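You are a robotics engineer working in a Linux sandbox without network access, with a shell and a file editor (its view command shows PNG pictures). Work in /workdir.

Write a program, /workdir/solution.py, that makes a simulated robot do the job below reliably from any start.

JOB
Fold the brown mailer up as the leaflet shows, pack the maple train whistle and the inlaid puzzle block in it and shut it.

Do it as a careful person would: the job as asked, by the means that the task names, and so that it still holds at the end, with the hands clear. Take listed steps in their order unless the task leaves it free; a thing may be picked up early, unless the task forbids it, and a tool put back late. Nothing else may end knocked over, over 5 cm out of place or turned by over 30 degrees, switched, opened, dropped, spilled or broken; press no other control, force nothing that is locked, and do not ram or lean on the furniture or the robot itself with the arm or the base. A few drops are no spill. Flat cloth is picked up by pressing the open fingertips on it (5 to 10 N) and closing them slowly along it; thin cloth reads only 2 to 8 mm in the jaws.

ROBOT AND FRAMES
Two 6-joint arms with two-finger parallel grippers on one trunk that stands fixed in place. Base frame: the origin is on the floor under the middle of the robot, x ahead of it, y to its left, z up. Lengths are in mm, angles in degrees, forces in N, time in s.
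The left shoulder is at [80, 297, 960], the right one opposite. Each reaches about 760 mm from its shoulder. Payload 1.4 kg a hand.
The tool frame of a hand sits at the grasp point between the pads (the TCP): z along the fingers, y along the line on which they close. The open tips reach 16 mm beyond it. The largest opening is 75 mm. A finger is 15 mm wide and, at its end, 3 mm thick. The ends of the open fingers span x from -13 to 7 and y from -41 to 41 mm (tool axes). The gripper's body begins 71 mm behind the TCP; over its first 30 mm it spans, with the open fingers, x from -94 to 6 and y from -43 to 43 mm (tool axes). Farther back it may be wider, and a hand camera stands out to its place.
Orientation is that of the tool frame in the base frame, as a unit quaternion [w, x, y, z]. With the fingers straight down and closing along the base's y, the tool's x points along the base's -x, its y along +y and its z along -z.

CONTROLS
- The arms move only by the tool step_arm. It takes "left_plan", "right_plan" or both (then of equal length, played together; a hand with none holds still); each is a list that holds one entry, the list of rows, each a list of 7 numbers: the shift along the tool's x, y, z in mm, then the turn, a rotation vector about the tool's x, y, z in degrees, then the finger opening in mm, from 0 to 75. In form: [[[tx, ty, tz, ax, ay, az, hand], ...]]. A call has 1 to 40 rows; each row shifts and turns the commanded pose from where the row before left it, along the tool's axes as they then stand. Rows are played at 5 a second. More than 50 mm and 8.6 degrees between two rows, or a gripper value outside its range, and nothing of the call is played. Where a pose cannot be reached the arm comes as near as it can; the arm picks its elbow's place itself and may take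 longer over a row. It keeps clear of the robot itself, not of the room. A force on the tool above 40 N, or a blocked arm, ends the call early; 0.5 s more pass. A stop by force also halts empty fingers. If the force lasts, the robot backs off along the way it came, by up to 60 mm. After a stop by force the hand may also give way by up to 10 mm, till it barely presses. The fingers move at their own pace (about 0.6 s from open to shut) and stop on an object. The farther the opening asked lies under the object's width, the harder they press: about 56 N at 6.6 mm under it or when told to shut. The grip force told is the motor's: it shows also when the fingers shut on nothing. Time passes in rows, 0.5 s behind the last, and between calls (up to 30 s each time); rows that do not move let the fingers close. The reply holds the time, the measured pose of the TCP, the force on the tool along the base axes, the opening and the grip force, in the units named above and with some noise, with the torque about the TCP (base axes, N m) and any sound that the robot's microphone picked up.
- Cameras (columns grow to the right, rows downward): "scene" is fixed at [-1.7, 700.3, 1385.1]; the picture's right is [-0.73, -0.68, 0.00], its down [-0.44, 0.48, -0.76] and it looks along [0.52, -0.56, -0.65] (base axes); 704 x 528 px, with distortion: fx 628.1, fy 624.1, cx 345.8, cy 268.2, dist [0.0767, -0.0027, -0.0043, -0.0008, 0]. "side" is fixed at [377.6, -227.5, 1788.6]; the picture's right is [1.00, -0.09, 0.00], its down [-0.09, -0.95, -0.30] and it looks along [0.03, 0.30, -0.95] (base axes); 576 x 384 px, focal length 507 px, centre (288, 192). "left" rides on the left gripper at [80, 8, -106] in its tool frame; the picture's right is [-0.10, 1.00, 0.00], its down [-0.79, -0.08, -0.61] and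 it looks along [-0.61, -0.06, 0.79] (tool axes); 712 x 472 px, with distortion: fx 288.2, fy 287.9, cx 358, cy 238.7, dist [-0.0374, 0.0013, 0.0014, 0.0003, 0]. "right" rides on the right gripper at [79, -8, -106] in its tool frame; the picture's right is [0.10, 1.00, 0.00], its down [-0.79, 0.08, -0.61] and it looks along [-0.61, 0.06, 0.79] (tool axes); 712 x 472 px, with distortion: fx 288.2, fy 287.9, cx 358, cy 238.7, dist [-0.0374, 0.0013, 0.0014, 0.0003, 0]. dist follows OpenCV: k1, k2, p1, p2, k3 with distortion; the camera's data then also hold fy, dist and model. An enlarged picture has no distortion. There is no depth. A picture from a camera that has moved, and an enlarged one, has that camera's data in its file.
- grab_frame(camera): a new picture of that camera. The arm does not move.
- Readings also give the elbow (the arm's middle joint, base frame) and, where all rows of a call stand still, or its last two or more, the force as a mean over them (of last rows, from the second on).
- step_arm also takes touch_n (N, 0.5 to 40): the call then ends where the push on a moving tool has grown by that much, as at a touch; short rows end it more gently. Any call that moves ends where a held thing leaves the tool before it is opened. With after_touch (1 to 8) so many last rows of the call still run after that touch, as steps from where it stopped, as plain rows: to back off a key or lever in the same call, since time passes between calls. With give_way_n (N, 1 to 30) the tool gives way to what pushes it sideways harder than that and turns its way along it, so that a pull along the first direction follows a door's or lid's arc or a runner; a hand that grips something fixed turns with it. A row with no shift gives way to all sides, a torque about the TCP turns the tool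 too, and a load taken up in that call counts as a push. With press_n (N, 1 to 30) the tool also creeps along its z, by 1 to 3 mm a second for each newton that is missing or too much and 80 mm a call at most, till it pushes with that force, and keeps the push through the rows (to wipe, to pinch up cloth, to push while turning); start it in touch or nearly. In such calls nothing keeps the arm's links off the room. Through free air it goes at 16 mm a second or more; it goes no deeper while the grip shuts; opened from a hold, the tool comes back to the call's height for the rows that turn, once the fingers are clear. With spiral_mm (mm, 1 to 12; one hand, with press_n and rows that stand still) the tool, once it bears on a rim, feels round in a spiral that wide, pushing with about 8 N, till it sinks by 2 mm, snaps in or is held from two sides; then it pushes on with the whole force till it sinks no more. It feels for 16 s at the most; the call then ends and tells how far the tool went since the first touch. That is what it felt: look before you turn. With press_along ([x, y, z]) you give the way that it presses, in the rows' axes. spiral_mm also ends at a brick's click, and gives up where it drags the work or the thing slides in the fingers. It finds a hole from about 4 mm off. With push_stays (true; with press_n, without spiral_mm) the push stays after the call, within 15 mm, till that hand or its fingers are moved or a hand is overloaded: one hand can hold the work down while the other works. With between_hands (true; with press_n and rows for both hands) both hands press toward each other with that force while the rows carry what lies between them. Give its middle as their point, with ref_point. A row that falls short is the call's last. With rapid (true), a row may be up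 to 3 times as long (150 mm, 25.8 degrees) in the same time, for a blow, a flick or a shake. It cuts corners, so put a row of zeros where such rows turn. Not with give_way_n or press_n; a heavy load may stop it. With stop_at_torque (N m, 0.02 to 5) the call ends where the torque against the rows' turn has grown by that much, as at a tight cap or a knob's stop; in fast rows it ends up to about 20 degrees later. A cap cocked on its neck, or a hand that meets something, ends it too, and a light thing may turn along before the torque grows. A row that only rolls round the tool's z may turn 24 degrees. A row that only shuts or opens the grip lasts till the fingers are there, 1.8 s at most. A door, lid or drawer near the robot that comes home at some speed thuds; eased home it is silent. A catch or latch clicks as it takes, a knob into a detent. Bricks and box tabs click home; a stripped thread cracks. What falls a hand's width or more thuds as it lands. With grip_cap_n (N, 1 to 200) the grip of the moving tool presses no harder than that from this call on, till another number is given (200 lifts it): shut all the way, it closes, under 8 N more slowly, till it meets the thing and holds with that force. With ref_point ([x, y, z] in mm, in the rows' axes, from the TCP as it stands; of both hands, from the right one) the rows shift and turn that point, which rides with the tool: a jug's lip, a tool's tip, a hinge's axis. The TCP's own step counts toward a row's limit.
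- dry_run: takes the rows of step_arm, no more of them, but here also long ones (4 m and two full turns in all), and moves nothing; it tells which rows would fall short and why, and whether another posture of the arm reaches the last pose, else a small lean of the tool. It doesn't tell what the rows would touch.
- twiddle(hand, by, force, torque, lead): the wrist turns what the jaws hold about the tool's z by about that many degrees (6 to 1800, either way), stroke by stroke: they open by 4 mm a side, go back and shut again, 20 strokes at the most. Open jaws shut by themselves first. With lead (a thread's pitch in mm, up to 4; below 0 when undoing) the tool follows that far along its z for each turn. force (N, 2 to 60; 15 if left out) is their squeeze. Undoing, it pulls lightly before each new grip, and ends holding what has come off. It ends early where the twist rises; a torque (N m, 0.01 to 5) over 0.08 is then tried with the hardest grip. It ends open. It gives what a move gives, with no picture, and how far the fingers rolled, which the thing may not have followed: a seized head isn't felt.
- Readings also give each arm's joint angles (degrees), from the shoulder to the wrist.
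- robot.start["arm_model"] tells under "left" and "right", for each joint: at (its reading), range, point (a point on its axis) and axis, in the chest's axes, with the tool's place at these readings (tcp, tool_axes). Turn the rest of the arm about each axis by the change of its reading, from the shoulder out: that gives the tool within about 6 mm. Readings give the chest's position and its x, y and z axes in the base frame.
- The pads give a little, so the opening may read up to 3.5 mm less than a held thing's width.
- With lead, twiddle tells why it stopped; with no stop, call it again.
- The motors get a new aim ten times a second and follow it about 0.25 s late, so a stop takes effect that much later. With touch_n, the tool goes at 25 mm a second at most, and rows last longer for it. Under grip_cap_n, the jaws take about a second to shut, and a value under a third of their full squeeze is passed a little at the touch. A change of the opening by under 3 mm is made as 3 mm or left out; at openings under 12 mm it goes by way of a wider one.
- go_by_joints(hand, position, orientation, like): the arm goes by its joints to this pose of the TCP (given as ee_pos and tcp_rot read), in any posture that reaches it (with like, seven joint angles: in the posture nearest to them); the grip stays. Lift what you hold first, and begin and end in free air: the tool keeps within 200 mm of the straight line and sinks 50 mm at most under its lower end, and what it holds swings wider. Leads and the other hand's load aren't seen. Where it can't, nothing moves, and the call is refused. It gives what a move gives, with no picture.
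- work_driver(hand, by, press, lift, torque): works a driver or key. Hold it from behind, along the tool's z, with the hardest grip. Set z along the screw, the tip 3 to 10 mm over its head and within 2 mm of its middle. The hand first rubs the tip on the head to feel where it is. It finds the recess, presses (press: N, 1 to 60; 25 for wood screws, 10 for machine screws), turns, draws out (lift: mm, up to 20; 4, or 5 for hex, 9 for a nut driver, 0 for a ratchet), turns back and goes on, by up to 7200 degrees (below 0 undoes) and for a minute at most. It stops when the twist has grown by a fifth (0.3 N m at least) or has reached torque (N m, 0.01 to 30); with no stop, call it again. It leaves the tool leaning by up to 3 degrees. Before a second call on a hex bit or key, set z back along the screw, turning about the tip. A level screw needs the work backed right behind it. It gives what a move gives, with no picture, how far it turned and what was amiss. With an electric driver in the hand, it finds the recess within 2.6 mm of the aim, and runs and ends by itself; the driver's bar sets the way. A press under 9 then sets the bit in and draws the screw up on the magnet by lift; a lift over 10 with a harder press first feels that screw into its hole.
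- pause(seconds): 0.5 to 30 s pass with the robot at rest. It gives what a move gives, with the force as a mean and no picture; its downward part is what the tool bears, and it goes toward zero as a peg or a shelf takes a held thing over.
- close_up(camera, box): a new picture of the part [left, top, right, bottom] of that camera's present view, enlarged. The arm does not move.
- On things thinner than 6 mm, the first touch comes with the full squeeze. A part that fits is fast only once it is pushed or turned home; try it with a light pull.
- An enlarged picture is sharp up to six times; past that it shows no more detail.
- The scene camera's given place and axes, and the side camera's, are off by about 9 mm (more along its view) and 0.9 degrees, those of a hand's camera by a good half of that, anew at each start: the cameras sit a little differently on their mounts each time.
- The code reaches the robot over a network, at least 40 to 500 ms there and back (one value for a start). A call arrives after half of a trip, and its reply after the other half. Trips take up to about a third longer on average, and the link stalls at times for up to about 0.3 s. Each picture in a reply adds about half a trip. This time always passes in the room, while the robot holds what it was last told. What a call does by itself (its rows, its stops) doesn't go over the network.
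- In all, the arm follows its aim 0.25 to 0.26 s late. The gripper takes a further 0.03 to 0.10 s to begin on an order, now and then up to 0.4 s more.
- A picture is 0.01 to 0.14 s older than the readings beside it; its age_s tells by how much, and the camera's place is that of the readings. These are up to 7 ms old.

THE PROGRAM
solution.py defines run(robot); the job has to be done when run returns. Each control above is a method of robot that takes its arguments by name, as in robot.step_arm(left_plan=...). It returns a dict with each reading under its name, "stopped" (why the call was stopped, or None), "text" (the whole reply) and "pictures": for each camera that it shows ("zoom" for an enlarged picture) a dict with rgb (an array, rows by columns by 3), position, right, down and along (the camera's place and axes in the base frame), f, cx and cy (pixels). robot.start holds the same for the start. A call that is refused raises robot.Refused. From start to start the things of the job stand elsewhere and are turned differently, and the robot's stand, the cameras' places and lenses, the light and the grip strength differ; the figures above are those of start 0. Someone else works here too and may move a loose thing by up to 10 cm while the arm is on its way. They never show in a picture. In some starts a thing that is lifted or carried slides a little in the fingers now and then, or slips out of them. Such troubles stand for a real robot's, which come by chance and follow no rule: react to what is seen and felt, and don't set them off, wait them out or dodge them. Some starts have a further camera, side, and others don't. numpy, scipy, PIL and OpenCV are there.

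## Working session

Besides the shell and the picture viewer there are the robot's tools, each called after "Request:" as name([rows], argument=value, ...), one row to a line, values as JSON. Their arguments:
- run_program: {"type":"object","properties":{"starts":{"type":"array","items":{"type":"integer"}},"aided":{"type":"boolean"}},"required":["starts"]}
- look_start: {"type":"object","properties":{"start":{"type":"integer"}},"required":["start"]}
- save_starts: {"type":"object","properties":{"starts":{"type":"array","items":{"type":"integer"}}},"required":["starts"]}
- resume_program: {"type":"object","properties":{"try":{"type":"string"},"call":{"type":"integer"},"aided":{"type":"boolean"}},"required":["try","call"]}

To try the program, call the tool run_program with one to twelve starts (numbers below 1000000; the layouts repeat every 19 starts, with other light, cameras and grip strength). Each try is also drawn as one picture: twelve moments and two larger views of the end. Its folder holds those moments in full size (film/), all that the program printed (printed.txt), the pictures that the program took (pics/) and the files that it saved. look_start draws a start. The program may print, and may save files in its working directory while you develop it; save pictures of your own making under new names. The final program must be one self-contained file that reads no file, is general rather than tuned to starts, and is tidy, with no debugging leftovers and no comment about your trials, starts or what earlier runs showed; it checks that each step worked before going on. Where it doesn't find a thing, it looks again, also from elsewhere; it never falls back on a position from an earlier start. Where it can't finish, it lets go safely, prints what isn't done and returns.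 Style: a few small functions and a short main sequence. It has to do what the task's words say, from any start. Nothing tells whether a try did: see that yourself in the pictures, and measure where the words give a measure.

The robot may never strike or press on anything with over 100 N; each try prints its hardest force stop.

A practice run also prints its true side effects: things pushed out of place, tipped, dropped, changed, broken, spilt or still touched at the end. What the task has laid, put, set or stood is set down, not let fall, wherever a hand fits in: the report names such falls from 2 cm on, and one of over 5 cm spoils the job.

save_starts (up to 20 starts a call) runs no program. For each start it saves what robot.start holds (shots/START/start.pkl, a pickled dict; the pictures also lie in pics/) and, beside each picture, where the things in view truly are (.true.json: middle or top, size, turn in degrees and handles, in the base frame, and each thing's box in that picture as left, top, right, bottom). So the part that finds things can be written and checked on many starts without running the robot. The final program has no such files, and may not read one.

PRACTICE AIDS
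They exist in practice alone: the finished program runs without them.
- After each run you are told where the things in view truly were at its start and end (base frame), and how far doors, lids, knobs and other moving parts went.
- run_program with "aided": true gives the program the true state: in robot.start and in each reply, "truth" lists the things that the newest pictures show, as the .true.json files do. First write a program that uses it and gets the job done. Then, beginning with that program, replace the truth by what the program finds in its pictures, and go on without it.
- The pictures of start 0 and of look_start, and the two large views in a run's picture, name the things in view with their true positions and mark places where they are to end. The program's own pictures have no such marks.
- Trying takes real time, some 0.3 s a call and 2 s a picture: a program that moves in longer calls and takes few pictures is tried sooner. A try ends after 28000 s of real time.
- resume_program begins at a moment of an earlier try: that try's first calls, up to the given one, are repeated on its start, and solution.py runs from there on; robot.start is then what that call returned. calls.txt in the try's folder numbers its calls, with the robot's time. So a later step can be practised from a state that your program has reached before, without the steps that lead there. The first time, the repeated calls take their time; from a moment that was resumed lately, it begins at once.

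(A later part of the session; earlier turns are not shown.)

```bash
cd /workdir; cat src/g_walls.py src/h_sides.py
```

```text
# ---------------------------------------------------------------- lifting flat panels, moving the blank, raising walls

OUTWARD = {"front": -1, "back": 1}
EAR_LENGTH = 55.3


def ear_of(wall, side):
    return f"{HAND[side]} {wall} ear"


def springs_back_to(angle):
    """Where a crease comes to rest after it has been folded this far."""
    return 0.57 * angle - 6.6


def pry_plan(rig, arm, name, along, width):
    """With one fingertip in a flat panel's crease and one at its edge, the hand leans over and takes the edge along."""
    panel = PANELS[name]
    crease = panel_pose(panel.parent, rig.belief.angles) @ pose(panel.hinge * (1, 1, 0) + along * X,
                                                                axes_from(Z, np.cross(panel.axis, Z)))
    flat = [other for other in PANELS if panel_pose(other, rig.belief.angles)[2, 2] > 0.94]
    heading, pitch = grid((90, -90), range(45, 130, 5))

    def stage(lean, height, opening, push=0):
        rotation = turn(Y, lean) @ aim(heading, pitch)
        ways = touch((10, 0, height), rotation, opening, np.sign(rotation[:, 0, 1]), (0, 0, -push)).within(crease)
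        return Stage(ways, {}, ("table", name, *flat), ((pitch - 90) / 40) ** 2, np.arange(len(pitch)))

    span = width + 10
    return plan(rig, arm, [stage(-3.5, 15, 75), stage(-3.5, 3, 75, 12), stage(-3.5, 3, span, 12), stage(-1.5, 3, span, 12),
                           stage(12, 3, width, 12), stage(52, 3, width - 3, 12), stage(52, 15, 75), stage(20, 60, 75)])


def pry(rig, found):
    arm, (_, down, closed, levelled, begun, leaning, loose, clear) = found.arm, approach(rig, found)
    log("pry", arm.name, np.round(found.spares), round(found.cost, 1))
    rig.move({arm: [replace(down, push=(0, 0, 0)), down]}, pace=6, rest=2)
    shutting = [closed] * 2 + [closed.toward(levelled, share) for share in np.linspace(0, 1, 10)]
    rig.move({arm: [replace(way, opening=0) for way in shutting]}, grip_cap_n=6)
    rig.st("caught", arm)
    leans = [levelled.toward(begun, 0.4), levelled.toward(begun, 0.7), begun, leaning]
    rig.move({arm: [replace(way, opening=0) for way in leans]}, pace=12)
    rig.st("leant", arm)
    rig.move({arm: [replace(leaning, opening=75, push=(0, 0, -3)), loose, clear]}, grip_cap_n=200)


def ear_stages(rig, wall, side, folds):
    """Stages that pinch an ear's corner and then carry its wall through some angles, the ear bending as suits the arm."""
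    ear, angles = ear_of(wall, side), rig.belief.angles
    slant, flip, bend = grid(range(30, 111, 10), (1, -1), range(-40, 81, 5))
    corner = np.column_stack([OUTWARD[wall] * (59 + np.interp(slant, (0, 45, 90), (48, 40, 27))),
                              side * (95 + np.interp(slant, (0, 45, 90), (20, 35, 47))), np.full(len(slant), BOARD / 2)])
    fingers = -between(OUTWARD[wall] * X, side * Y, slant)
    grasps, families = pose(corner, axes_from(fingers, flip[:, None] * np.cross(Z, fingers))), slant * flip
    now, first = panel_pose(ear, angles) @ grasps, panel_pose(ear, {wall: folds[0], ear: bend}) @ grasps
    around = pose(apply(now, -7 * Z) - apply(first, -7 * Z)) @ first
    lower_tip = apply(around, FINGERTIP)[:, 2] - 17 * abs(around[:, 2, 1])
    around = pose(np.clip(7 - lower_tip, 0, 9)[:, None] * around[:, :3, 1] * np.sign(around[:, 2:3, 1])) @ around
    askew = 0.004 * ((bend - angles[ear]) ** 2 + (folds[0] - angles[wall]) ** 2)
    stages = [Stage(Way(pose(-35 * now[:, :3, 2]) @ around, 32), {}, (ear,), askew, families),
              Stage(Way(around, 32), {}, (ear,), askew, families)]
    for fold in folds:
        least, most = np.interp(fold, (0, 90, 145), (-10, -25, -40)), np.interp(fold, (90, 120, 145), (80, 10, -10))
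        stages.append(Stage(Way(panel_pose(ear, {wall: fold, ear: bend}) @ grasps, 0), {wall: fold}, (ear,),
                            1e3 * ((bend < least) | (bend > most)), families))
    return stages


def wall_plans(rig, wall):
    """Ways to fold a wall farther by one of its ears, with the angles that they pass; the best first."""
    angles, found = rig.belief.angles, []
    for side in HAND:
        if angles[wall] + angles[ear_of(wall, side)] > 18:
            for head_start in (0, 15, 30) if angles[wall] > 12 else (0,):
                folds = np.r_[angles[wall] + head_start:146:14, 153]
                stages = ear_stages(rig, wall, side, folds)
                found += [(plan(rig, arm, stages, limit=25), folds) for arm in rig.arms.values()]
    found = [(each, folds[:len(each.ways) - 2]) for each, folds in found if len(each.ways) > 3]
    return sorted(found, key=lambda item: item[0].cost - item[1][-1])


def fold_by_ear(rig, wall, found, folds):
    arm, ways, rest = found.arm, pinch(rig, found), springs_back_to(folds[-1])
    rig.move({arm: [replace(way, push=(0, 0, -3)) for way in ways[1:]]}, pace=12)
    rig.st(f"fold {folds[-1]:.0f}", arm)
    rig.call("pause", seconds=25)
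    rig.move({arm: [replace(way, push=(0, 0, -1.5)) for way, fold in zip(ways, folds) if fold > rest + 22][::-1] or ways[-1:]},
             pace=12)
    let_go(rig, arm, ways[abs(folds - rest - 8).argmin()])
    rig.belief.expect({wall: rest + 5, **{ear_of(wall, side): 10 for side in HAND}})


def prospect(rig, wall, passes):
    """Where a wall would rest after so many of the best folds, less what they cost."""
    found = wall_plans(rig, wall)[:passes]
    if not found:
        return min(rig.belief[wall], 80)
    best, folds = found[0]
    with rig.belief.supposing({wall: max(rig.belief[wall], springs_back_to(folds[-1]) + 5)}):
        return prospect(rig, wall, passes - 1) - best.cost / 3


def lift_ear(rig, wall):
    """Pry up that ear of a flat wall by which the wall will fold farthest."""
    def worth(side):
        with rig.belief.supposing({ear_of(wall, side): 26}):
            return prospect(rig, wall, 2 if wall == "back" else 1)

    choices = [(pry_plan(rig, arm, ear_of(wall, side), OUTWARD[wall] * 83, EAR_LENGTH), side, merit)
               for side, merit in zip(HAND, map(worth, HAND)) for arm in rig.arms.values()]
    log("choices", [(each.arm.name, side, round(merit), round(each.cost)) for each, side, merit in choices])
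    found, side, _ = max(choices, key=lambda choice: choice[2] - choice[0].cost)
    pry(rig, found)
    rig.belief.expect({ear_of(wall, side): 24})


def raise_wall(rig, wall):
    """One step toward having a wall stand: lift an ear of it, or fold it by a lifted one."""
    if found := wall_plans(rig, wall):
        fold_by_ear(rig, wall, *found[0])
    else:
        lift_ear(rig, wall)


def raise_walls(rig):
    insist(rig, "the back wall does not stand", lambda: rig.belief["back"] > 72, raise_wall, "back", tries=9)
    move_to(rig, 425, 190, np.copysign(20, rig.belief["place"][2]))
    insist(rig, "the front wall does not stand", lambda: rig.belief["front"] > 55, raise_wall, "front", tries=9)
# ---------------------------------------------------------------- ears and side walls

# Points on the edges of the shut fingers.
STYLUS = np.array([(x, y * np.interp(z, (-60, -13, 0, 16), (26, 7, 4.5, 2.3)), z) for z in range(16, -70, -4)
                   for x in np.linspace(np.interp(z, (-52, -40, 16), (-90, -58, -4)), 8, 4) for y in (-1, 1)])


def hold_plan(rig, arm):
    """Pinch the front wall from above, near the arm's own end and leaning away from the other."""
    lean, flip, along = grid(range(-10, 56, 5), (1, -1), (40, 50, 60))
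    grasps = grasps_at(-105, arm.side * along, -between(-X, arm.side * Y, lean), flip)
    body = apply(panel_pose("front", {"front": 90}) @ grasps, BODY_BALLS[:, :3])
    crowding = np.exp(-(arm.side * body[..., 1] - BODY_BALLS[:, 3]).min(1) / 25)
    return grip_plan(rig, arm, "front", grasps, [{"front": 87}], crowding)


def take_hold(rig, arm):
    if rig.other(arm).holds:
        let_go(rig, rig.other(arm))
        park(rig, rig.other(arm))
        raise Astray
    held, = pinch(rig, hold_plan(rig, arm))
    rig.move({arm: [replace(held, push=(0, 0, -4))]})
    rig.belief.expect({"front": 87}, 4)


def hold(rig, arm):
    insist(rig, "the front wall cannot be held", lambda: arm.holds, take_hold, arm)


def set_ear(rig, arm, wall):
    """Pinch a folded ear from above and bring it, and its wall, square."""
    ear = ear_of(wall, arm.side)
    slant, flip = grid(range(0, 61, 5), (1, -1))
    grasps = grasps_at(OUTWARD[wall] * 99, arm.side * 130, -between(OUTWARD[wall] * X, arm.side * Y, slant), flip)
    _, beyond, square = pinch(rig, grip_plan(rig, arm, ear, grasps, [{}, {wall: 92, ear: 90}, {wall: 86, ear: 90}]))
    rig.move({arm: [beyond]}, pace=6, rest=8)
    rig.st("beyond", arm)
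    rig.move({arm: [square]}, pace=3)
    let_go(rig, arm)
    rig.belief.expect({wall: 84, ear: 90}, 4)


def stylus_stage(name, angles, spot, outward, tilts, slants, back=0, push=1.5):
    """The shut fingers' tip on the underside of a panel, at a spot of the flat blank.

    The hand is tilted off the panel's face, and slanted from a direction along it toward the panel's far edge."""
    tilt, slant, roll = grid(tilts, slants, range(-180, 180, 15))
    far = np.cross(PANELS[name].axis, Z)
    fingers = -between(between(outward, -far, slant), -Z, tilt)
    rotation = axes_from(fingers, Z) @ turn(Z, roll)
    points = vec(*spot, 0) + (STYLUS - FINGERTIP) @ rotation.swapaxes(1, 2)
    proud = np.where(outside_by(name, points) < 0, points[..., 2], 0).max(1)
    ways = touch(vec(*spot, 0) - proud[:, None] * Z - back * fingers, rotation, push=push * Z)
    return Stage(ways.within(panel_pose(name, angles)), angles, (name,), (proud / 10) ** 2)


def ear_plan(rig, arm, wall):
    ear, angles = ear_of(wall, arm.side), rig.belief.angles

    def stage(bend, **more):
        return stylus_stage(ear, {**angles, ear: bend}, (OUTWARD[wall] * 87, arm.side * 133), OUTWARD[wall] * X,
                            (-30, -15, 0, 15, 30, 45), (-20, 0, 20, 35, 50), **more)

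    start = angles[ear] - 18
    return plan(rig, arm, [stage(start, back=55, push=0), stage(start, push=0),
                           *map(stage, np.linspace(start + 25, 152, 7)), stage(75, push=0), stage(70, back=55, push=0)])


def fold_ear(rig, arm, wall):
    hold(rig, rig.other(arm))
    found = ear_plan(rig, arm, wall)
    log("ear", np.round(found.spares), found.cost)
    _, *ways, loose, clear = approach(rig, found)
    rig.move({arm: ways}, pace=12)
    rig.call("pause", seconds=20)
    rig.st("swept", arm)
    rig.move({arm: [*ways[-2:-4:-1], loose, clear]}, pace=15)
    rig.belief.expect({ear_of(wall, arm.side): 86})


def fold_ears(rig):
    for arm in (rig.right, rig.left):
        for wall in OUTWARD:
            ear = ear_of(wall, arm.side)
            insist(rig, f"the {ear} does not stay in", lambda: rig.belief[ear] > 72, fold_ear, arm, wall)


def flap_of(side):
    return [f"{HAND[side]} {part}" for part in ("outer", "rim", "inner")]


def side_plan(rig, arm):
    """The shut fingers lift a side flap and bend it over; opening, they then roll it down round the ears."""
    side, (pitch, along) = arm.side, grid(range(45, 91, 5), range(-35, 11, 5))

    def stage(y, z, lean, opening, folds, press=0):
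        tips = np.column_stack([along, 0 * along + side * y, 0 * along + z])
        ways = touch(tips, turn(X, -side * lean) @ aim(0, pitch), opening, -side, (0, 0, -press))
        touching = ("table", "floor", *flap_of(side), ear_of("front", side), ear_of("back", side))
        return Stage(ways, dict(zip(flap_of(side), folds)), touching, (along / 40) ** 2 + ((pitch - 90) / 80) ** 2)

    stages = [stage(y, z, 50, 0, (0, 0, 0)) for y, z in ((255, 30), (238, 13), (208, 13))]
    for rise in (25, 45, 65, 85):
        stages.append(stage(*(vec(98, 0) + 104 * vec(*cos_sin(rise))), np.interp(rise, (25, 85), (50, 28)), 0, (rise, 0, 0)))
    for dip in (-60, -35, -10, 15, 35, 52, 66):
        y, z = vec(92, 63) - np.interp(dip, (-10, 66), (42, 59)) * vec(*cos_sin(dip))
        lean = np.interp(dip, (0, 60), (25, 0))
        stages.append(stage(y, z, lean, (102 - y) / cos_sin(lean)[0], (90, 45 + dip / 2, 45 + dip / 2), 2 * (dip > -20)))
    return plan(rig, arm, [*stages, stage(94, 8, 0, 0, (90, 90, 90)), stage(80, 10, 0, 28, (90, 90, 90)),
                           stage(80, 85, 0, 28, (90, 90, 90))])


def latch(rig, arm, shut):
    """With the rolled-down wall squeezed between the fingers, lean the hand inward till the tabs click into their slots."""
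    centre, rig.heard = apply(shut.tool, FINGERTIP) * (1, 0, 0) + (0, arm.side * 94.5, 10), ""

    def way(lean, press):
        return touch(centre, turn(X, arm.side * lean) @ shut.tool[:3, :3], push=(0, 0, -press)).within(rig.belief.place)

    room = Room(rig, arm, touching=("table", *PANELS))
    for lean, press in ((0, 8), (4, 10), (8, 12), (12, 14), (16, 16), (20, 16), (24, 16)):
        log("latch room", round(room.spare(way(lean, press))))
        if "click" in rig.heard or room.spare(way(lean, press)) < -4:
            break
        rig.move({arm: [way(lean, press)]}, pace=6, rest=3)
        rig.st(f"lean {lean}", arm)
    rig.move({arm: [way(0, 4)]}, pace=6)
    return "click" in rig.heard


def fold_side(rig, arm):
    """Tip the mailer so that the fingers get under a side flap, then roll the flap up, over and down."""
    side, holder = arm.side, rig.other(arm)
    hold(rig, holder)
    if rig.belief["back"] < 83 or abs(rig.belief[ear_of("back", side)] - 90) > 5:
        set_ear(rig, arm, "back")
    found, held = side_plan(rig, arm), holder.way
    log("side", np.round(found.spares), found.cost)
    ways = approach(rig, found)
    pivot = rig.belief.place @ pose((0, -side * (100 if rig.belief[flap_of(-side)[0]] > 60 else 150), 0))
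    rig.move({holder: [replace(held.within(pivot @ pose(rotation=turn(X, side * 7.5)) @ inverse(pivot)), push=(0, 0, 0))]}, pace=4)
    rig.move({arm: ways[1:3]}, pace=10)
    rig.st("under", arm)
    rig.move({arm: [ways[3]], holder: [held]}, pace=6)
    rig.move({arm: ways[4:10]}, pace=10)
    rig.st("over", arm)
    rig.move({arm: ways[10:-2]}, pace=6, rest=4)
    rig.st("shut", arm, holder)
    rig.belief.expect({**dict(zip(flap_of(side), (90, 78, 102))), "front": 88, "back": 88}, 7)
    rig.mark(f"squeezed {arm.name}")
    latch(rig, arm, found.ways[-3])
    rig.move({arm: ways[-2:]}, pace=10)
    rig.st("out", arm)


def rim_plan(rig, arm):
    """Both fingertips press on the rim of a side wall, which drives its tabs home."""
    heading, pitch, tilt = grid((90, -90), (80, 85, 90, 95, 100), range(0, 21, 5))
    rotation = turn(Y, -tilt) @ aim(heading, pitch)

    def stage(height, press):
        ways = touch(vec(0, arm.side * 93.5, height) + 3 * rotation[:, :, 0], rotation, 50, 0, (0, 0, -press))
        touching = (*flap_of(arm.side), *(ear_of(wall, arm.side) for wall in OUTWARD))
        return Stage(ways, {}, touching, ((pitch - 90) / 10) ** 2 + (tilt / 5) ** 2, np.arange(len(tilt)))

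    return plan(rig, arm, [stage(85, 0), stage(64, 0), *(stage(63, press) for press in (5, 10, 15, 20, 25, 12, 0)), stage(90, 0)])


def press_rim(rig, arm):
    found = rim_plan(rig, arm)
    log("rim", np.round(found.spares), found.cost)
    _, *ways = approach(rig, found)
    for way in ways:
        rig.move({arm: [way]}, pace=6, rest=3)
        rig.st("rim", arm)
    rig.belief.expect(dict.fromkeys(flap_of(arm.side), 90), 7)


def fold_sides(rig):
    for arm in (rig.left, rig.right):
        outer, rim, inner = flap_of(arm.side)
        insist(rig, f"the {arm.name} side wall does not stay folded",
               lambda: rig.belief[outer] > 82 and rig.belief[rim] + rig.belief[inner] > 170, fold_side, arm, tries=1)
        rig.mark(f"side {arm.name}")
    let_go(rig, rig.left)
    survey(rig)
    move_to(rig, 383, 65, 0)
    for arm in rig.arms.values():
        insist(rig, f"the tabs of the {arm.name} side wall are not home", lambda: rig.belief[f"{arm.name} rim"] > 84, press_rim, arm)
```

```bash
cd /workdir; cat src/i_pack.py src/j_lid.py src/m_main.py; cat dev/harness.py dev/build.py dev/ed.py dev/obs.py; cat solution.py
```

```text
# ---------------------------------------------------------------- packing

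@dataclass
class Item:
    name: str
    size: np.ndarray
    spot: float            # where it goes, along the mailer's x
    pose: np.ndarray = None


def make_items():
    return [Item("puzzle block", vec(75, 48, 17), 24), Item("whistle", vec(110, 32, 17), -25)]


def pack_plan(rig, arm, item):
    """Take an item across its width and lay it along a wall of the mailer, leaning away from that wall."""
    lying, width = inverse(rig.belief.place) @ item.pose, item.size[1]

    def stage(centre, heading, leans, favoured, up, opening, touching):
        pitch, flip, lean, tip = grid(range(60, 121, 10), (0, 180), leans, (-10, -5, 0, 5, 10))
        grasps = touch((0, 0, 4.5 - item.size[2] / 2), aim(0, pitch)).tool @ pose(3 * X)
        rise = up + width / 2 * abs(cos_sin(lean)[1]) + (opening < width + 10) * item.size[0] / 2 * abs(cos_sin(tip)[1])
        tools = pose(centre + np.outer(rise, Z), turn(Z, heading) @ turn(X, lean) @ turn(Y, tip) @ turn(Z, flip)) @ grasps
        costs = ((lean - favoured) / 6) ** 2 + ((pitch - 90) / 30) ** 2 + (tip / 7) ** 2 + 1e3 * (opening > width + 10) * abs(tip)
        return Stage(Way(tools, opening), {}, touching, costs, pitch)

    heading, away = to_twist(lying)[5], -np.sign(item.spot)
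    taking = [stage(lying[:3, 3], heading, range(-15, 16, 3), 0, up, width + 22, ("tray", "table")) for up in (40, 0)]
    laying = [stage(vec(item.spot, arm.side * (55 - item.size[0] / 2), BOARD + item.size[2] / 2), 90, away * np.arange(4, 22, 2),
                    away * 11, up, width + 5, ("table", "floor")) for up in (70, 0)]
    return plan(rig, arm, taking + laying)


def pack(rig, item):
    found = min((pack_plan(rig, arm, item) for arm in rig.arms.values()), key=lambda each: each.cost)
    log("pack", found.arm.name, np.round(found.spares), found.cost)
    arm, (_, around, _, laid) = found.arm, (way.within(rig.belief.place) for way in found.ways)
    travel(rig, arm, around.shifted(60 * Z))
    rig.settle(arm)
    rig.glance(arm)
    rig.move({arm: [around.shifted(20 * Z), around]}, pace=10, rest=2)
    rig.move({arm: [replace(around, opening=0)]}, rest=5, grip_cap_n=200)
    rig.st("grip", arm)
    rig.move({arm: [replace(around.shifted(30 * Z), opening=0)]}, pace=10)
    arm.load = np.array([(*apply(inverse(around.tool) @ item.pose, (x * item.size[0], 0, 0)), 20) for x in (-0.4, -0.2, 0.2, 0.4)])
    travel(rig, arm, replace(laid.shifted(80 * Z), opening=0))
    rig.settle(arm)
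    rig.glance(arm)
    rig.move({arm: [replace(laid.shifted(up * Z), opening=0) for up in (40, 10, 0)]}, pace=8, rest=3)
    rig.st("laid", arm)
    arm.load = arm.load[:0]
    rig.move({arm: [laid]}, rest=4)
    rig.move({arm: [laid.shifted(-25 * laid.tool[:3, 2]), laid.shifted(-25 * laid.tool[:3, 2] + 70 * Z)]}, pace=8)
    item.pose = rig.belief.place @ pose((item.spot, 0, BOARD + item.size[2] / 2), turn(Z, 90))


def is_packed(rig, item):
    return (abs(apply(inverse(rig.belief.place), item.pose[:3, 3])) < (50, 80, 45)).all()
# ---------------------------------------------------------------- the lid

TUCKED = 116.0          # here the tuck meets the wings; folded no farther, it springs back against the front wall


def crease_frame(name, angles):
    """A frame on a panel's crease that rides with its parent: x toward the unfolded panel, z the way that it folds."""
    panel = PANELS[name]
    return panel_pose(panel.parent, angles) @ pose(panel.hinge, axes_from(Z, np.cross(Z, panel.axis)))


def bend_plan(rig, arm, name, farthest):
    """Pinch a flap of the lid and bend it over."""
    slant, flip = grid(range(10, 81, 10), (1, -1))
    outward, along = (X, arm.side * Y) if name == "tuck" else (arm.side * Y, X)
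    spot = vec(268, arm.side * 66) if name == "tuck" else vec(198, arm.side * 123)
    grasps = grasps_at(*spot, -between(outward, along, slant), flip)
    return grip_plan(rig, arm, name, grasps, [{name: fold} for fold in np.linspace(rig.belief[name], farthest, 7)])


def bend(rig, arm, name, farthest):
    ways = pinch(rig, bend_plan(rig, arm, name, farthest))
    rig.move({arm: ways[1:]}, pace=12)
    rig.st("bend", arm, rig.other(arm))
    rig.call("pause", seconds=25)
    rig.move({arm: ways[-2:-4:-1]}, pace=12)
    let_go(rig, arm)
    rig.belief.expect({name: springs_back_to(farthest) + 7})


def rolling_stages(rig, name, tilt, flip, along, radius, moment, farthest):
    """One fingertip bends a flap of the lid on over, while the other comes round behind the lid."""
    fingers = -between(X, Y, tilt)
    rotation, crease = axes_from(fingers, flip[:, None] * np.cross(Z, fingers)), crease_frame(name, rig.belief.angles)
    start = rig.belief[name]

    def stage(fold, opening, back=0, press=0):
        outward = between(-Z, X, fold)
        tips = radius * between(X, Z, fold) + 2 * outward + np.outer(along, Y) - back * fingers
        ways = touch(tips, rotation, opening, flip, -press * outward).within(crease)
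        touching = (name, "lid") if fold > 100 else (name,)
        return Stage(ways, {name: np.clip(fold, start, 175)}, touching, (tilt / 60) ** 2, np.arange(len(tilt)))

    def span(fold):
        return radius * cos_sin(max(fold, 90))[1] + np.interp(fold, (90, 150, 175), (12, 6, -2))

    bending = [stage(fold, span(fold), 0, moment / radius * (fold < 150)) for fold in np.linspace(start + 10, farthest, 7)]
    return [stage(start - 25, 32, 45), stage(start - 25, 32), *bending]


def roll(rig, arm, ways):
    """Go through the waypoints that roll a flap over, with the other hand braced against them."""
    holder = rig.other(arm)
    held = holder.way
    for way in ways:
        braced = replace(held, push=-way.push, at=apply(inverse(held.tool) @ way.tool, FINGERTIP))
        rig.move({arm: [way], holder: [braced]}, pace=10)
    rig.st("roll", arm, holder)


def flatten_plan(rig, arm):
    tilt, flip, along = grid(range(-40, 41, 10), (1, -1), -arm.side * vec(178, 190))
    return plan(rig, arm, rolling_stages(rig, f"{arm.name} wing", tilt, flip, along, 32, 110, 176))


def flatten(rig, arm):
    """Fold a wing flat onto the lid and keep both squeezed."""
    found = flatten_plan(rig, arm)
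    log("flatten", np.round(found.spares), found.cost)
    roll(rig, arm, approach(rig, found)[1:])
    rig.call("pause", seconds=25)
    rig.belief.expect({f"{arm.name} wing": 172}, 3)


def unroll(rig, arm):
    """Open the fingers that squeeze a wing, so that it springs back clear of them."""
    held = arm.way
    toward = np.sign(held.tool[:3, 1] @ (rig.belief.place @ panel_pose("lid", rig.belief.angles))[:3, 2]) * held.tool[:3, 1]
    opened = replace(held.shifted(22 * toward), opening=65)
    rig.move({arm: [opened, opened.shifted(-35 * held.tool[:3, 2]), opened.shifted(-70 * held.tool[:3, 2])]}, pace=8)
    rig.belief.expect({f"{arm.name} wing": 104})
    rig.st("unrolled", arm)


def close_plan(rig, arm):
    """The fingers roll the tuck over and ride on its corner with the lid, till it is inside the front wall."""
    tilt, flip, along = grid(range(-30, 31, 10), (1, -1), (-25, 0, 25))

    def stage(lid, lag, opening, tip, finger, press, prop=0, up=0):
        fingers = -between(X, Y, tilt) @ turn(Y, lag).T
        rotation = axes_from(fingers, flip[:, None] * np.cross(turn(Y, lag) @ Z, fingers))
        angles = {**rig.belief.angles, "lid": lid, "tuck": 100}
        ways = touch(tip + np.outer(along, Y), rotation, opening, finger * flip, (-prop, 0, press))
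        ways = ways.within(pose(up * Z) @ crease_frame("tuck", angles))
        return Stage(ways, angles, ("tuck", "lid"), (along / 40) ** 2, np.arange(len(tilt)))

    on_tuck, on_lid = 38 * between(X, Z, TUCKED) + 2 * between(-Z, X, TUCKED), vec(-36, 0, -1.5)
    lids = np.linspace(rig.belief["lid"], 70, 8)
    riding = [stage(lid, lag, 36.5 / cos_sin(lag)[0] - 2, on_tuck, 1, 2, np.interp(lid, (0, 35, 60), (4, 3, 1)))
              for lid, lag in zip(lids, np.interp(lids, (0, 30, 70), (0, 22, 42)))]
    return plan(rig, arm, [*rolling_stages(rig, "tuck", tilt, flip, along, 38, 210, TUCKED), *riding,
                           stage(72, 66, 50, on_lid, -1, 2), stage(78, 78, 50, on_lid, -1, 3),
                           stage(90, 90, 50, on_lid, -1, 12), stage(90, 90, 50, on_lid, -1, 0, up=60)])


def close_lid(rig, arm):
    found, holder = close_plan(rig, arm), rig.other(arm)
    log("close", np.round(found.spares), found.cost)
    ways = approach(rig, found)
    roll(rig, arm, ways[1:9])
    rig.move({arm: [replace(arm.way, opening=0)]}, rest=6, grip_cap_n=7)
    ways[9:17] = [replace(way, opening=0) for way in ways[9:17]]
    rig.move({arm: [ways[9]], holder: [replace(holder.way, push=(0, 0, 0))]}, pace=8)
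    rig.st("vee", arm, holder)
    unroll(rig, holder)
    for way in ways[10:]:
        rig.move({arm: [way]}, pace=8, rest=2)
        rig.st("close", arm)
    rig.belief.expect({"lid": 90, "tuck": 90}, 5)


def shut_lid(rig):
    first, second = rig.right, rig.left
    pinch(rig, clamp_plan(rig, first))
    survey(rig)
    bend(rig, second, f"{second.name} wing", 120)
    survey(rig)
    flatten(rig, second)
    let_go(rig, first)
    survey(rig)
    bend(rig, first, f"{first.name} wing", 120)
    survey(rig)
    bend(rig, first, "tuck", 82)
    survey(rig)
    flatten(rig, first)
    unroll(rig, second)
    survey(rig)
    rig.mark("wings")
    close_lid(rig, second)
    survey(rig)
# ---------------------------------------------------------------- the job

def steps(rig):
    raise_walls(rig)
    rig.mark("walls")
    move_to(rig, 385, 195, 0)
    fold_ears(rig)
    rig.mark("ears")
    fold_sides(rig)
    rig.mark("open")
    for item in rig.items:
        insist(rig, f"the {item.name} is not in the mailer", lambda: is_packed(rig, item), pack, item)
    rig.mark("packed")
    shut_lid(rig)
"""dev harness round the core: logging, truth, marks for resume"""
import traceback,sys,os,re,pickle,copy,builtins,glob,time
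sys.path.insert(0,'/workdir/dev')
import core
from core import *
import model, geo
np.set_printoptions(precision=1,suppress=True,linewidth=190)
def log(*a):
    with open('log.txt','a') as f: builtins.print(*a,file=f)
core.log=log
def say(*a): log(*a); builtins.print(*a)
TRUE={'front wall':'front','back wall':'back','lid':'lid','tuck flap':'tuck'}
SHORT={'front':'F','back':'B','lid':'lid','tuck':'tuck'}
for s,k in (('left','L'),('right','R')):
    for a,b_,c in (('outer wall','outer','O'),('wall top','rim','T'),('inner wall','inner','I'),('front ear','front ear','f'),('back ear','back ear','b'),('lid wing','wing','W')):
        TRUE[f'{s} {a}']=f'{s} {b_}'; SHORT[f'{s} {b_}']=k+c
class Dev(Rig):
    watch=0; touching=(); tray=pose((486,-243,TABLE),turn(Z,-85))
    def __init__(s,robot):
        super().__init__(robot); s.n=0; s.truth={}; s.marks={}; s.note(robot.start); s.t=0; s.keep=[]
    def note(s,r):
        for t in r.get('truth',[]) or []: s.truth[t['name'].replace('brown mailer ','')]=t
    def call(s,control,**k):
        s.n+=1
        if s.robot is None:
            grips=any(fr.name in('pinch','flatten','pack') for fr in traceback.extract_stack()) and not any(fr.name=='travel' for fr in traceback.extract_stack())
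            for a in s.arms.values():
                a.joints=a.goal; a.reading=linkage(a.side,a.goal)[2]
                if a.opening or f'{a.name}_plan' in k and (a.width>2 or grips): a.width=a.opening or 2*grips
            return {'stopped':None,'text':''}
        try: r=super().call(control,**k)
        except s.robot.Refused as e:
            log('REFUSED',s.n,e); s.n-=1; raise
        s.note(r); s.t=r.get('time',s.t)
        if control not in('grab_frame','close_up'):
            for l in r['text'].split('\n'):
                if l.strip() and not re.match(r'(time|stops so far|left_|right_|chest|(left|right) joints allow)',l): log('   >>',s.n,l[:260])
        return r
    def look(s,camera):
        if s.robot is not None: return super().look(camera)
    def picture(s,camera):
        if s.robot is None: return
        p=super().picture(camera)
        os.makedirs('obs',exist_ok=True)
        data={k:v for k,v in p.data.items() if k!='rgb'}
        pickle.dump(dict(n=s.n,camera=camera,why=sys._getframe(1).f_code.co_name,data=data,reading={a.side:a.reading for a in s.arms.values()},width={a.side:a.width for a in s.arms.values()},belief=copy.deepcopy(s.belief),truth=copy.deepcopy(s.truth)),open(f'obs/{s.n:03d}.pkl','wb'))
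        return p
    def move(s,paths,*a,**k):
        worst=(99,); cur={arm:arm.way for arm in s.arms.values()}; low=(99,)
        for leg in range(max(map(len,paths.values()))):
            nxt={arm:(paths[arm][min(leg,len(paths[arm])-1)] if arm in paths else cur[arm]) for arm in cur}
            for arm in paths:
                q=arm.joints_for(nxt[arm].tool); low=min(low,(round(joint_margin(q)),leg,arm.name,q.round().tolist()))
            if np.linalg.norm(nxt[s.left].tool[:3,3]-nxt[s.right].tool[:3,3])<330 and (leg%2==0 or leg==max(map(len,paths.values()))-1):
                worst=min(worst,(round(model.arm_gap(nxt[s.left].tool,nxt[s.left].opening,nxt[s.right].tool,nxt[s.right].opening)),leg))
            cur=nxt
        for arm in paths:
            g=min(model.body_gap(arm.name,w.tool) for w in paths[arm][::2]+paths[arm][-1:])
            if g<5: log('!! platform',s.n+1,arm.name,round(g))
        for arm in paths:
            if s.watch:
                g=s.gaps(arm,paths[arm][-1],s.watch); g={k:v for k,v in g.items() if k not in s.touching}
                if g: log('!! near',s.n+1,arm.name,g)
        if worst[0]<8: log('!! hands gap',s.n+1,worst)
        if low[0]<0: log('!! reach',s.n+1,low)
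        return super().move(paths,*a,**k)
    def settle(s,*arms,**k):
        super().settle(*arms,**k)
        if s.robot is not None:
            for a in arms:
                with open('trim.txt','a') as f: builtins.print(a.side,*a.goal.round(2),*(a.command-a.joints).round(2),*a.heading.round(2),file=f)
    def true_angles(s): return {TRUE[k]:t['now'] for k,t in s.truth.items() if k in TRUE}
    def true_place(s):
        m=s.truth['brown mailer']; return vec(*m['centre'][:2],wrapped(m['yaw']+90,180))
    def state(s):
        if 'brown mailer' not in s.truth: return ''
        a=s.true_angles(); m=s.truth['brown mailer']
        box=[k for k in HINGES if k not in('lid','tuck') and 'wing' not in k]
        if all(abs(a.get(k,0)-90)<5 for k in box): a={k:v for k,v in a.items() if k not in box}
        for side in HAND.values():
            mine=[k for k in box if k.startswith(side)]
            if all(abs(a.get(k,0)-90)<5 for k in mine): a={k:v for k,v in a.items() if k not in mine}
        return ' '.join(f'{SHORT[k]}={a[k]:.0f}' for k in HINGES if abs(a.get(k,0))>2.5)+f" | {s.true_place()} z{m['centre'][2]:.0f} t{m.get('tilt')}"
    def tip(s,arm,finger=0): return apply(inverse(s.belief.place)@arm.tool,FINGERTIP+finger*(arm.width/2+1)*Y)
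    def st(s,tag,*arms,finger=0):
        log(f'[{s.n}] {tag}',*[f'{a.name[0]}{s.tip(a,finger)} F{(s.belief.place[:3,:3].T@a.force).round().astype(int)} w{a.width:.0f}/{getattr(a,"squeeze",0):.0f}' for a in arms],s.state())
    def mark(s,name):
        s.marks[name]=pickle.dumps({k:v for k,v in s.__dict__.items() if k not in('robot','marks')})
        pickle.dump(s.marks,open('marks.pkl','wb')); log('MARK',name,s.n,f't={s.t:.0f}',s.state())
    def sync(s,doubt=0.05):
        "take the angles and the place's change from the truth"
        for k,v in s.true_angles().items(): s.belief.reset(k,v,doubt)
        s.belief.mean[s.belief.slots['place']]=s.true_place()+s.gauge
    def sync_items(s):
        for it,n in zip(s.items,('inlaid puzzle block','maple train whistle')):
            t=s.truth.get(n)
            if t: it.pose=pose(vec(*t['centre'])+(*s.gauge[:2],0),turn(Z,t['yaw']))
    def study(s,pictures):
        if s.robot is None:
            for k in HINGES: s.belief.reset(k,s.belief[k],.05)
            return
        s.sync(); s.sync_items(); log(f'[{s.n}] t={s.t:.0f} seen',s.state())
    def glance(s,arm):
        if s.robot is None: return
        s.picture(arm.name); before=s.belief['place'].copy(); s.sync()
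        if (abs(before-s.belief['place'])>(15,15,6)).any(): log('!! MOVED',before,s.belief['place']); raise Astray
    def set_gauge(s): s.gauge=s.belief['place']-s.true_place(); log('gauge',s.gauge)
    def gaps(s,arm,way=None,lim=8):
        M=arm.tool if way is None else way.tool
        return model.box_gaps(M,arm.width if way is None else way.opening,{SHORT[k]:v for k,v in s.belief.angles.items()},s.belief.place,arm.name,lim)
def resume(robot,run,name):
    marks=pickle.load(open(glob.glob(f'/workdir/runs/{run}*')[0]+'/marks.pkl','rb'))
    s=Dev.__new__(Dev); s.__dict__.update(pickle.loads(marks[name])); s.robot=robot; s.marks={name:marks[name]}; s.far_end=getattr(s,'far_end',710)
    for a in s.arms.values() if robot else ():
        before=a.reading; a.read(robot.start) if 'left_ee_pos' in robot.start else None
        if abs(before-a.reading).max()>1: say('RESUME MISMATCH',a.name,before[:3,3],a.reading[:3,3])
    return s
def begin(robot):
    rig=Dev(robot); rig.belief.reset('place',rig.true_place(),(1,1,.3))
    rig.far_end=apply(rig.belief.place,[(286,70,0),(286,-70,0)])[:,0].max()+10
    for arm in rig.arms.values(): park(rig,arm)
    for arm in (rig.left,rig.right):
        calibrate(rig,arm); park(rig,arm); log(arm.name,rig.belief[arm.name],rig.belief.doubt(arm.name))
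    rig.set_gauge()
    rig.picture('scene')
    for t,h in (((430,-200,TABLE),10),((430,-200,TABLE),40)):
        travel(rig,rig.right,viewpoint(vec(*t),380,aim(h,85 if h==10 else 70))); rig.picture('right')
    park(rig,rig.right)
    rig.sync_items(); a,b=(it.pose for it in rig.items); rig.tray=on_table((*(a+b)[:2,3]/2,to_twist(b)[5]-3))
    return rig
"""concatenate src/*.py into dev/core.py (and, with 'final', solution.py)"""
import glob,sys
def build():
    text='\n\n'.join(open(f).read() for f in sorted(glob.glob('/workdir/src/[a-z]_*.py')))
    open('/workdir/dev/core.py','w').write(text); return text
if __name__=='__main__':
    t=build()
    if 'final' in sys.argv: open('/workdir/solution.py','w').write(t)
    print(t.count('\n'),'lines')
import os; os.chdir('/workdir')
def sub(f,a,b,n=1):
    f=find(f); t=open(f).read(); assert t.count(a)>=1,(f,a); open(f,'w').write(t.replace(a,b) if n==0 else t.replace(a,b,n))
def cut(f,a,b,new=''):
    f=find(f); t=open(f).read(); i=t.index(a); j=t.index(b,i) if b else len(t); open(f,'w').write(t[:i]+new+t[j:])
def find(f):
    import glob
    return f if '/' in f else glob.glob(f'src/{f}_*.py')[0]
"""recorded pictures with their truth"""
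from plan import *
import types
@cache
def files(d):
    ns=sorted(int(f[:-4]) for f in os.listdir(d+'/obs')); fs=sorted((f for f in glob.glob(d+'/pics/*.png') if not os.path.basename(f).startswith('000')),key=lambda f:int(os.path.basename(f).split('_')[0]))
    assert len(fs)>=len(ns),(len(fs),len(ns))
    return dict(zip(ns,fs[-len(ns):]))
def load(run,n):
    d=glob.glob(f'/workdir/runs/{run}*')[0]; o=pickle.load(open(f'{d}/obs/{n:03d}.pkl','rb'))
    cam=o['camera']; data=dict(o['data']); data['rgb']=cv2.imread(files(d)[n])[...,::-1].copy()
    side={'left':1,'right':-1}.get(cam); arm=None
    if side: arm=types.SimpleNamespace(side=side,reading=o['reading'][side],joints=solve_joints(side,o['reading'][side]),width=o['width'][side])
    o['pic']=Picture(cam,data,arm); T=o['truth']
    o['angles']={k:0. for k in HINGES}; o['angles'].update({TRUE[k]:t['now'] for k,t in T.items() if k in TRUE})
    m=T['brown mailer']; o['place']=vec(*m['centre'][:2],wrapped(m['yaw']+90,180)); return o
def numbers(run): return sorted(int(f[:-4]) for f in os.listdir(glob.glob(f'/workdir/runs/{run}*')[0]+'/obs'))
def heads(run):
    d=glob.glob(f'/workdir/runs/{run}*')[0]
    return [(n,(o:=pickle.load(open(f'{d}/obs/{n:03d}.pkl','rb')))['camera'],o['why']) for n in numbers(run)]
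def truthful(o):
    b=copy.deepcopy(o['belief']); b.reset('place',o['place'],.5); b.reset('shake',0,SHAKE)
    for k,v in o['angles'].items(): b.reset(k,v,.3)
    return b
def draw(pic,b=None,k=1,gamma=1,good=None,outline=None):
    im=cv2.resize((255*(pic.data['rgb'][...,::-1]/255.)**gamma).astype(np.uint8),None,fx=k,fy=k,interpolation=cv2.INTER_CUBIC)
    if b is not None or outline is not None:
        ol=outline or b.outline(pic)
        for i,q in enumerate(ol.pixels): cv2.circle(im,tuple(np.round((q+.5)*k-.5).astype(int)),1 if k>1 else 0,(0,0,255) if good is None or not good[i] else (0,160,0),-1)
    return im
def sheet(ims,c,name='m',scale=1):
    h=max(i.shape[0] for i in ims); w=max(i.shape[1] for i in ims); ims=[cv2.copyMakeBorder(i,0,h-i.shape[0],0,w-i.shape[1],0) for i in ims]
    while len(ims)%c: ims.append(ims[0]*0)
    im=np.vstack([np.hstack(ims[i:i+c]) for i in range(0,len(ims),c)])
    cv2.imwrite(f'/workdir/my/{name}.png',cv2.resize(im,None,fx=scale,fy=scale,interpolation=cv2.INTER_AREA))
def label(im,t): cv2.putText(im,str(t),(4,18),0,0.6,(0,0,255),2); return im
import sys; sys.path.insert(0,'/workdir/dev')
from plan import *
def run(robot):
    rig=begin(robot); rig.mark('begun')
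    try: steps(rig); say('DONE',rig.state())
    except Unfinished as e: say('UNFINISHED',e,rig.state())
    except Astray: say('ASTRAY',rig.state())
```

```bash
cd /workdir; cat dev/t27.py dev/plan.py; ls dev runs | head -150
```

```text
"""dry run of the whole job on a layout"""
from plan import *
import json,core,time
def dry(s):
    rig=blank_rig(LAY[s]); T={}
    for f in glob.glob(f'/workdir/shots/{s}/pics/*.true.json'):
        for t in json.load(open(f))['things']: rig.truth[t['name']]=t
    rig.sync_items(); rig.truth={}; a,b=(it.pose for it in rig.items); rig.tray=on_table((*(a+b)[:2,3]/2,to_twist(b)[5]-3))
    rig.far_end=apply(rig.belief.place,[(286,70,0),(286,-70,0)])[:,0].max()+10
    os.makedirs(f'/tmp/dry/{s}',exist_ok=True); os.chdir(f'/tmp/dry/{s}'); open('log.txt','w'); t=time.time()
    try: steps(rig)
    except Unfinished as e: log('UNFINISHED',e)
    print(s,round(time.time()-t),'s',rig.n,'calls',flush=True)
for s in sys.argv[1:]: dry(int(s))
"""offline feasibility helpers"""
import sys; sys.path.insert(0,'/workdir/dev')
from harness import *
LAY=[(315,253,-24),(330,99,-13),(371,273,8),(468,237,37),(332,276,16),(389,175,-37),(397,57,-13),(264,111,3),(329,240,22),(409,166,8),(467,205,32),(356,51,-6),(367,205,-21),(299,222,-5),(303,160,7),(418,30,4),(325,108,4),(472,242,-39),(276,164,26)]
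def PL(x,y,h): return pose((x,y,TABLE),turn(Z,h))
FLAT={k:0. for k in HINGES}
E0=np.zeros(15)
def margin(side,tool): return joint_margin(readings_for(side,tool,E0))
_c={}
def cloud(g):
    g=round(g)
    if g not in _c:
        P=model.gripper_parts(g); _c[g]=(np.vstack([P['f+'][::3],P['f-'][::3]]),np.vstack([P[k][::2] for k in model.BODY]))
    return _c[g]
def dist(name,M,pts):
    L=apply(inverse(M),pts); d2=outside_by(name,L); dz=abs(L[:,2]-1.5)-1.5
    return np.where((d2<0)&(dz<0),np.maximum(d2,dz),np.hypot(np.maximum(d2,0),np.maximum(dz,0))).min()
def gaps(tool,g,ang,touching=()):
    "tool in box frame"
    f,b=(apply(tool,c) for c in cloud(g)); al=np.vstack([f,b]); out={'table':al[:,2].min()}
    for k,M in panel_poses(np.eye(4),ang).items(): out[k]=dist(k,M,b if k in touching else al)
    return out
def worst(d): k=min(d,key=d.get); return round(d[k]),SHORT.get(k,k)
def platform(tool):
    body=apply(tool,[(8,0,16),(100,0,-120),(-44,0,-190)]+[(x,y,-80) for x in(-94,6) for y in(-64,64)])
    return np.maximum(body[:,0]-160,body[:,2]-872).min()
def grasp(sx,side,r,d,phi,flip):
    c,s=cos_sin(phi)
    return pose((sx*(59+r),side*(95+d),1.5),axes_from(-vec(sx*c,side*s,0),flip*vec(sx*s,-side*c,0)))
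class FakeRobot:
    start=pickle.load(open('/workdir/shots/9/start.pkl','rb'))
def blank_rig(place=(400,180,0),**angles):
    rig=Dev(FakeRobot); rig.robot=None; rig.far_end=2000; rig.belief.reset('place',place,.1); rig.gauge=np.zeros(3)
    rig.tray=pose((486,-243,TABLE),turn(Z,-85))
    for a in rig.arms.values():
        a.joints=PARKED.copy(); a.restart()
    for k,v in angles.items(): rig.belief.reset({v:k for k,v in SHORT.items()}[k],v,.1)
    return rig
def why(rig,arm,stages,p):
    out=[]
    for st,w in zip(stages,p.ways):
        pl=rig.belief.place if st.place is None else st.place; r=Room(rig,arm,pl,st.angles,st.touching); w=w.within(pl); s=r.spare(w)
        q=arm.joints_for(w.tool); m=np.minimum(q-JOINT_LOW,JOINT_HIGH-q); d={**r.last,f'j{m.argmin()+1}':m.min()-5,'plat':ease(arm,w)-4.99}; k=min(d,key=d.get)
        out.append(f'{s:.0f}{SHORT.get(k,k)[:4]}')
    return ' '.join(out)
dev:
__pycache__
build.py
core.py
dry.py
ed.py
exp.py
geo.py
grid.py
harness.py
last.sh
layouts.py
lib.py
model.py
mont.py
obs.py
plan.py
t1.py
t10.py
t11.py
t12.py
t13.py
t14.py
t15.py
t16.py
t17.py
t18.py
t19.py
t2.py
t20.py
t21.py
t22.py
t23.py
t24.py
t25.py
t26.py
t27.py
t28.py
t29.py
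t3.py
t30.py
t4.py
t5.py
t6.py
t7.py
t8.py
t9.py
top.py
vis0.py

runs:
002_start0
003_start0
004_start1
005_start0
006_start0
007_start11
008_start11
009_start11
010_start11
011_start11
012_start11
013_start16
014_start15
015_start15
016_start15
017_start1
017_start14
017_start15
017_start9
018_start15
019_start1
019_start14
019_start9
020_start9
021_start9
022_start9
023_start9
024_start9
025_start9
026_start9
027_start9
028_start9
029_start9
030_start9
031_start9
032_start9
033_start9
034_start9
035_start9
036_start9
037_start9
038_start9
039_start9
040_start9
041_start9
042_start9
043_start9
044_start9
045_start9
046_start9
047_start9
048_start9
049_start9
050_start9
051_start9
052_start9
053_start9
054_start9
055_start9
056_start9
057_start9
058_start9
059_start9
060_start0
060_start17
060_start5
060_start9
```

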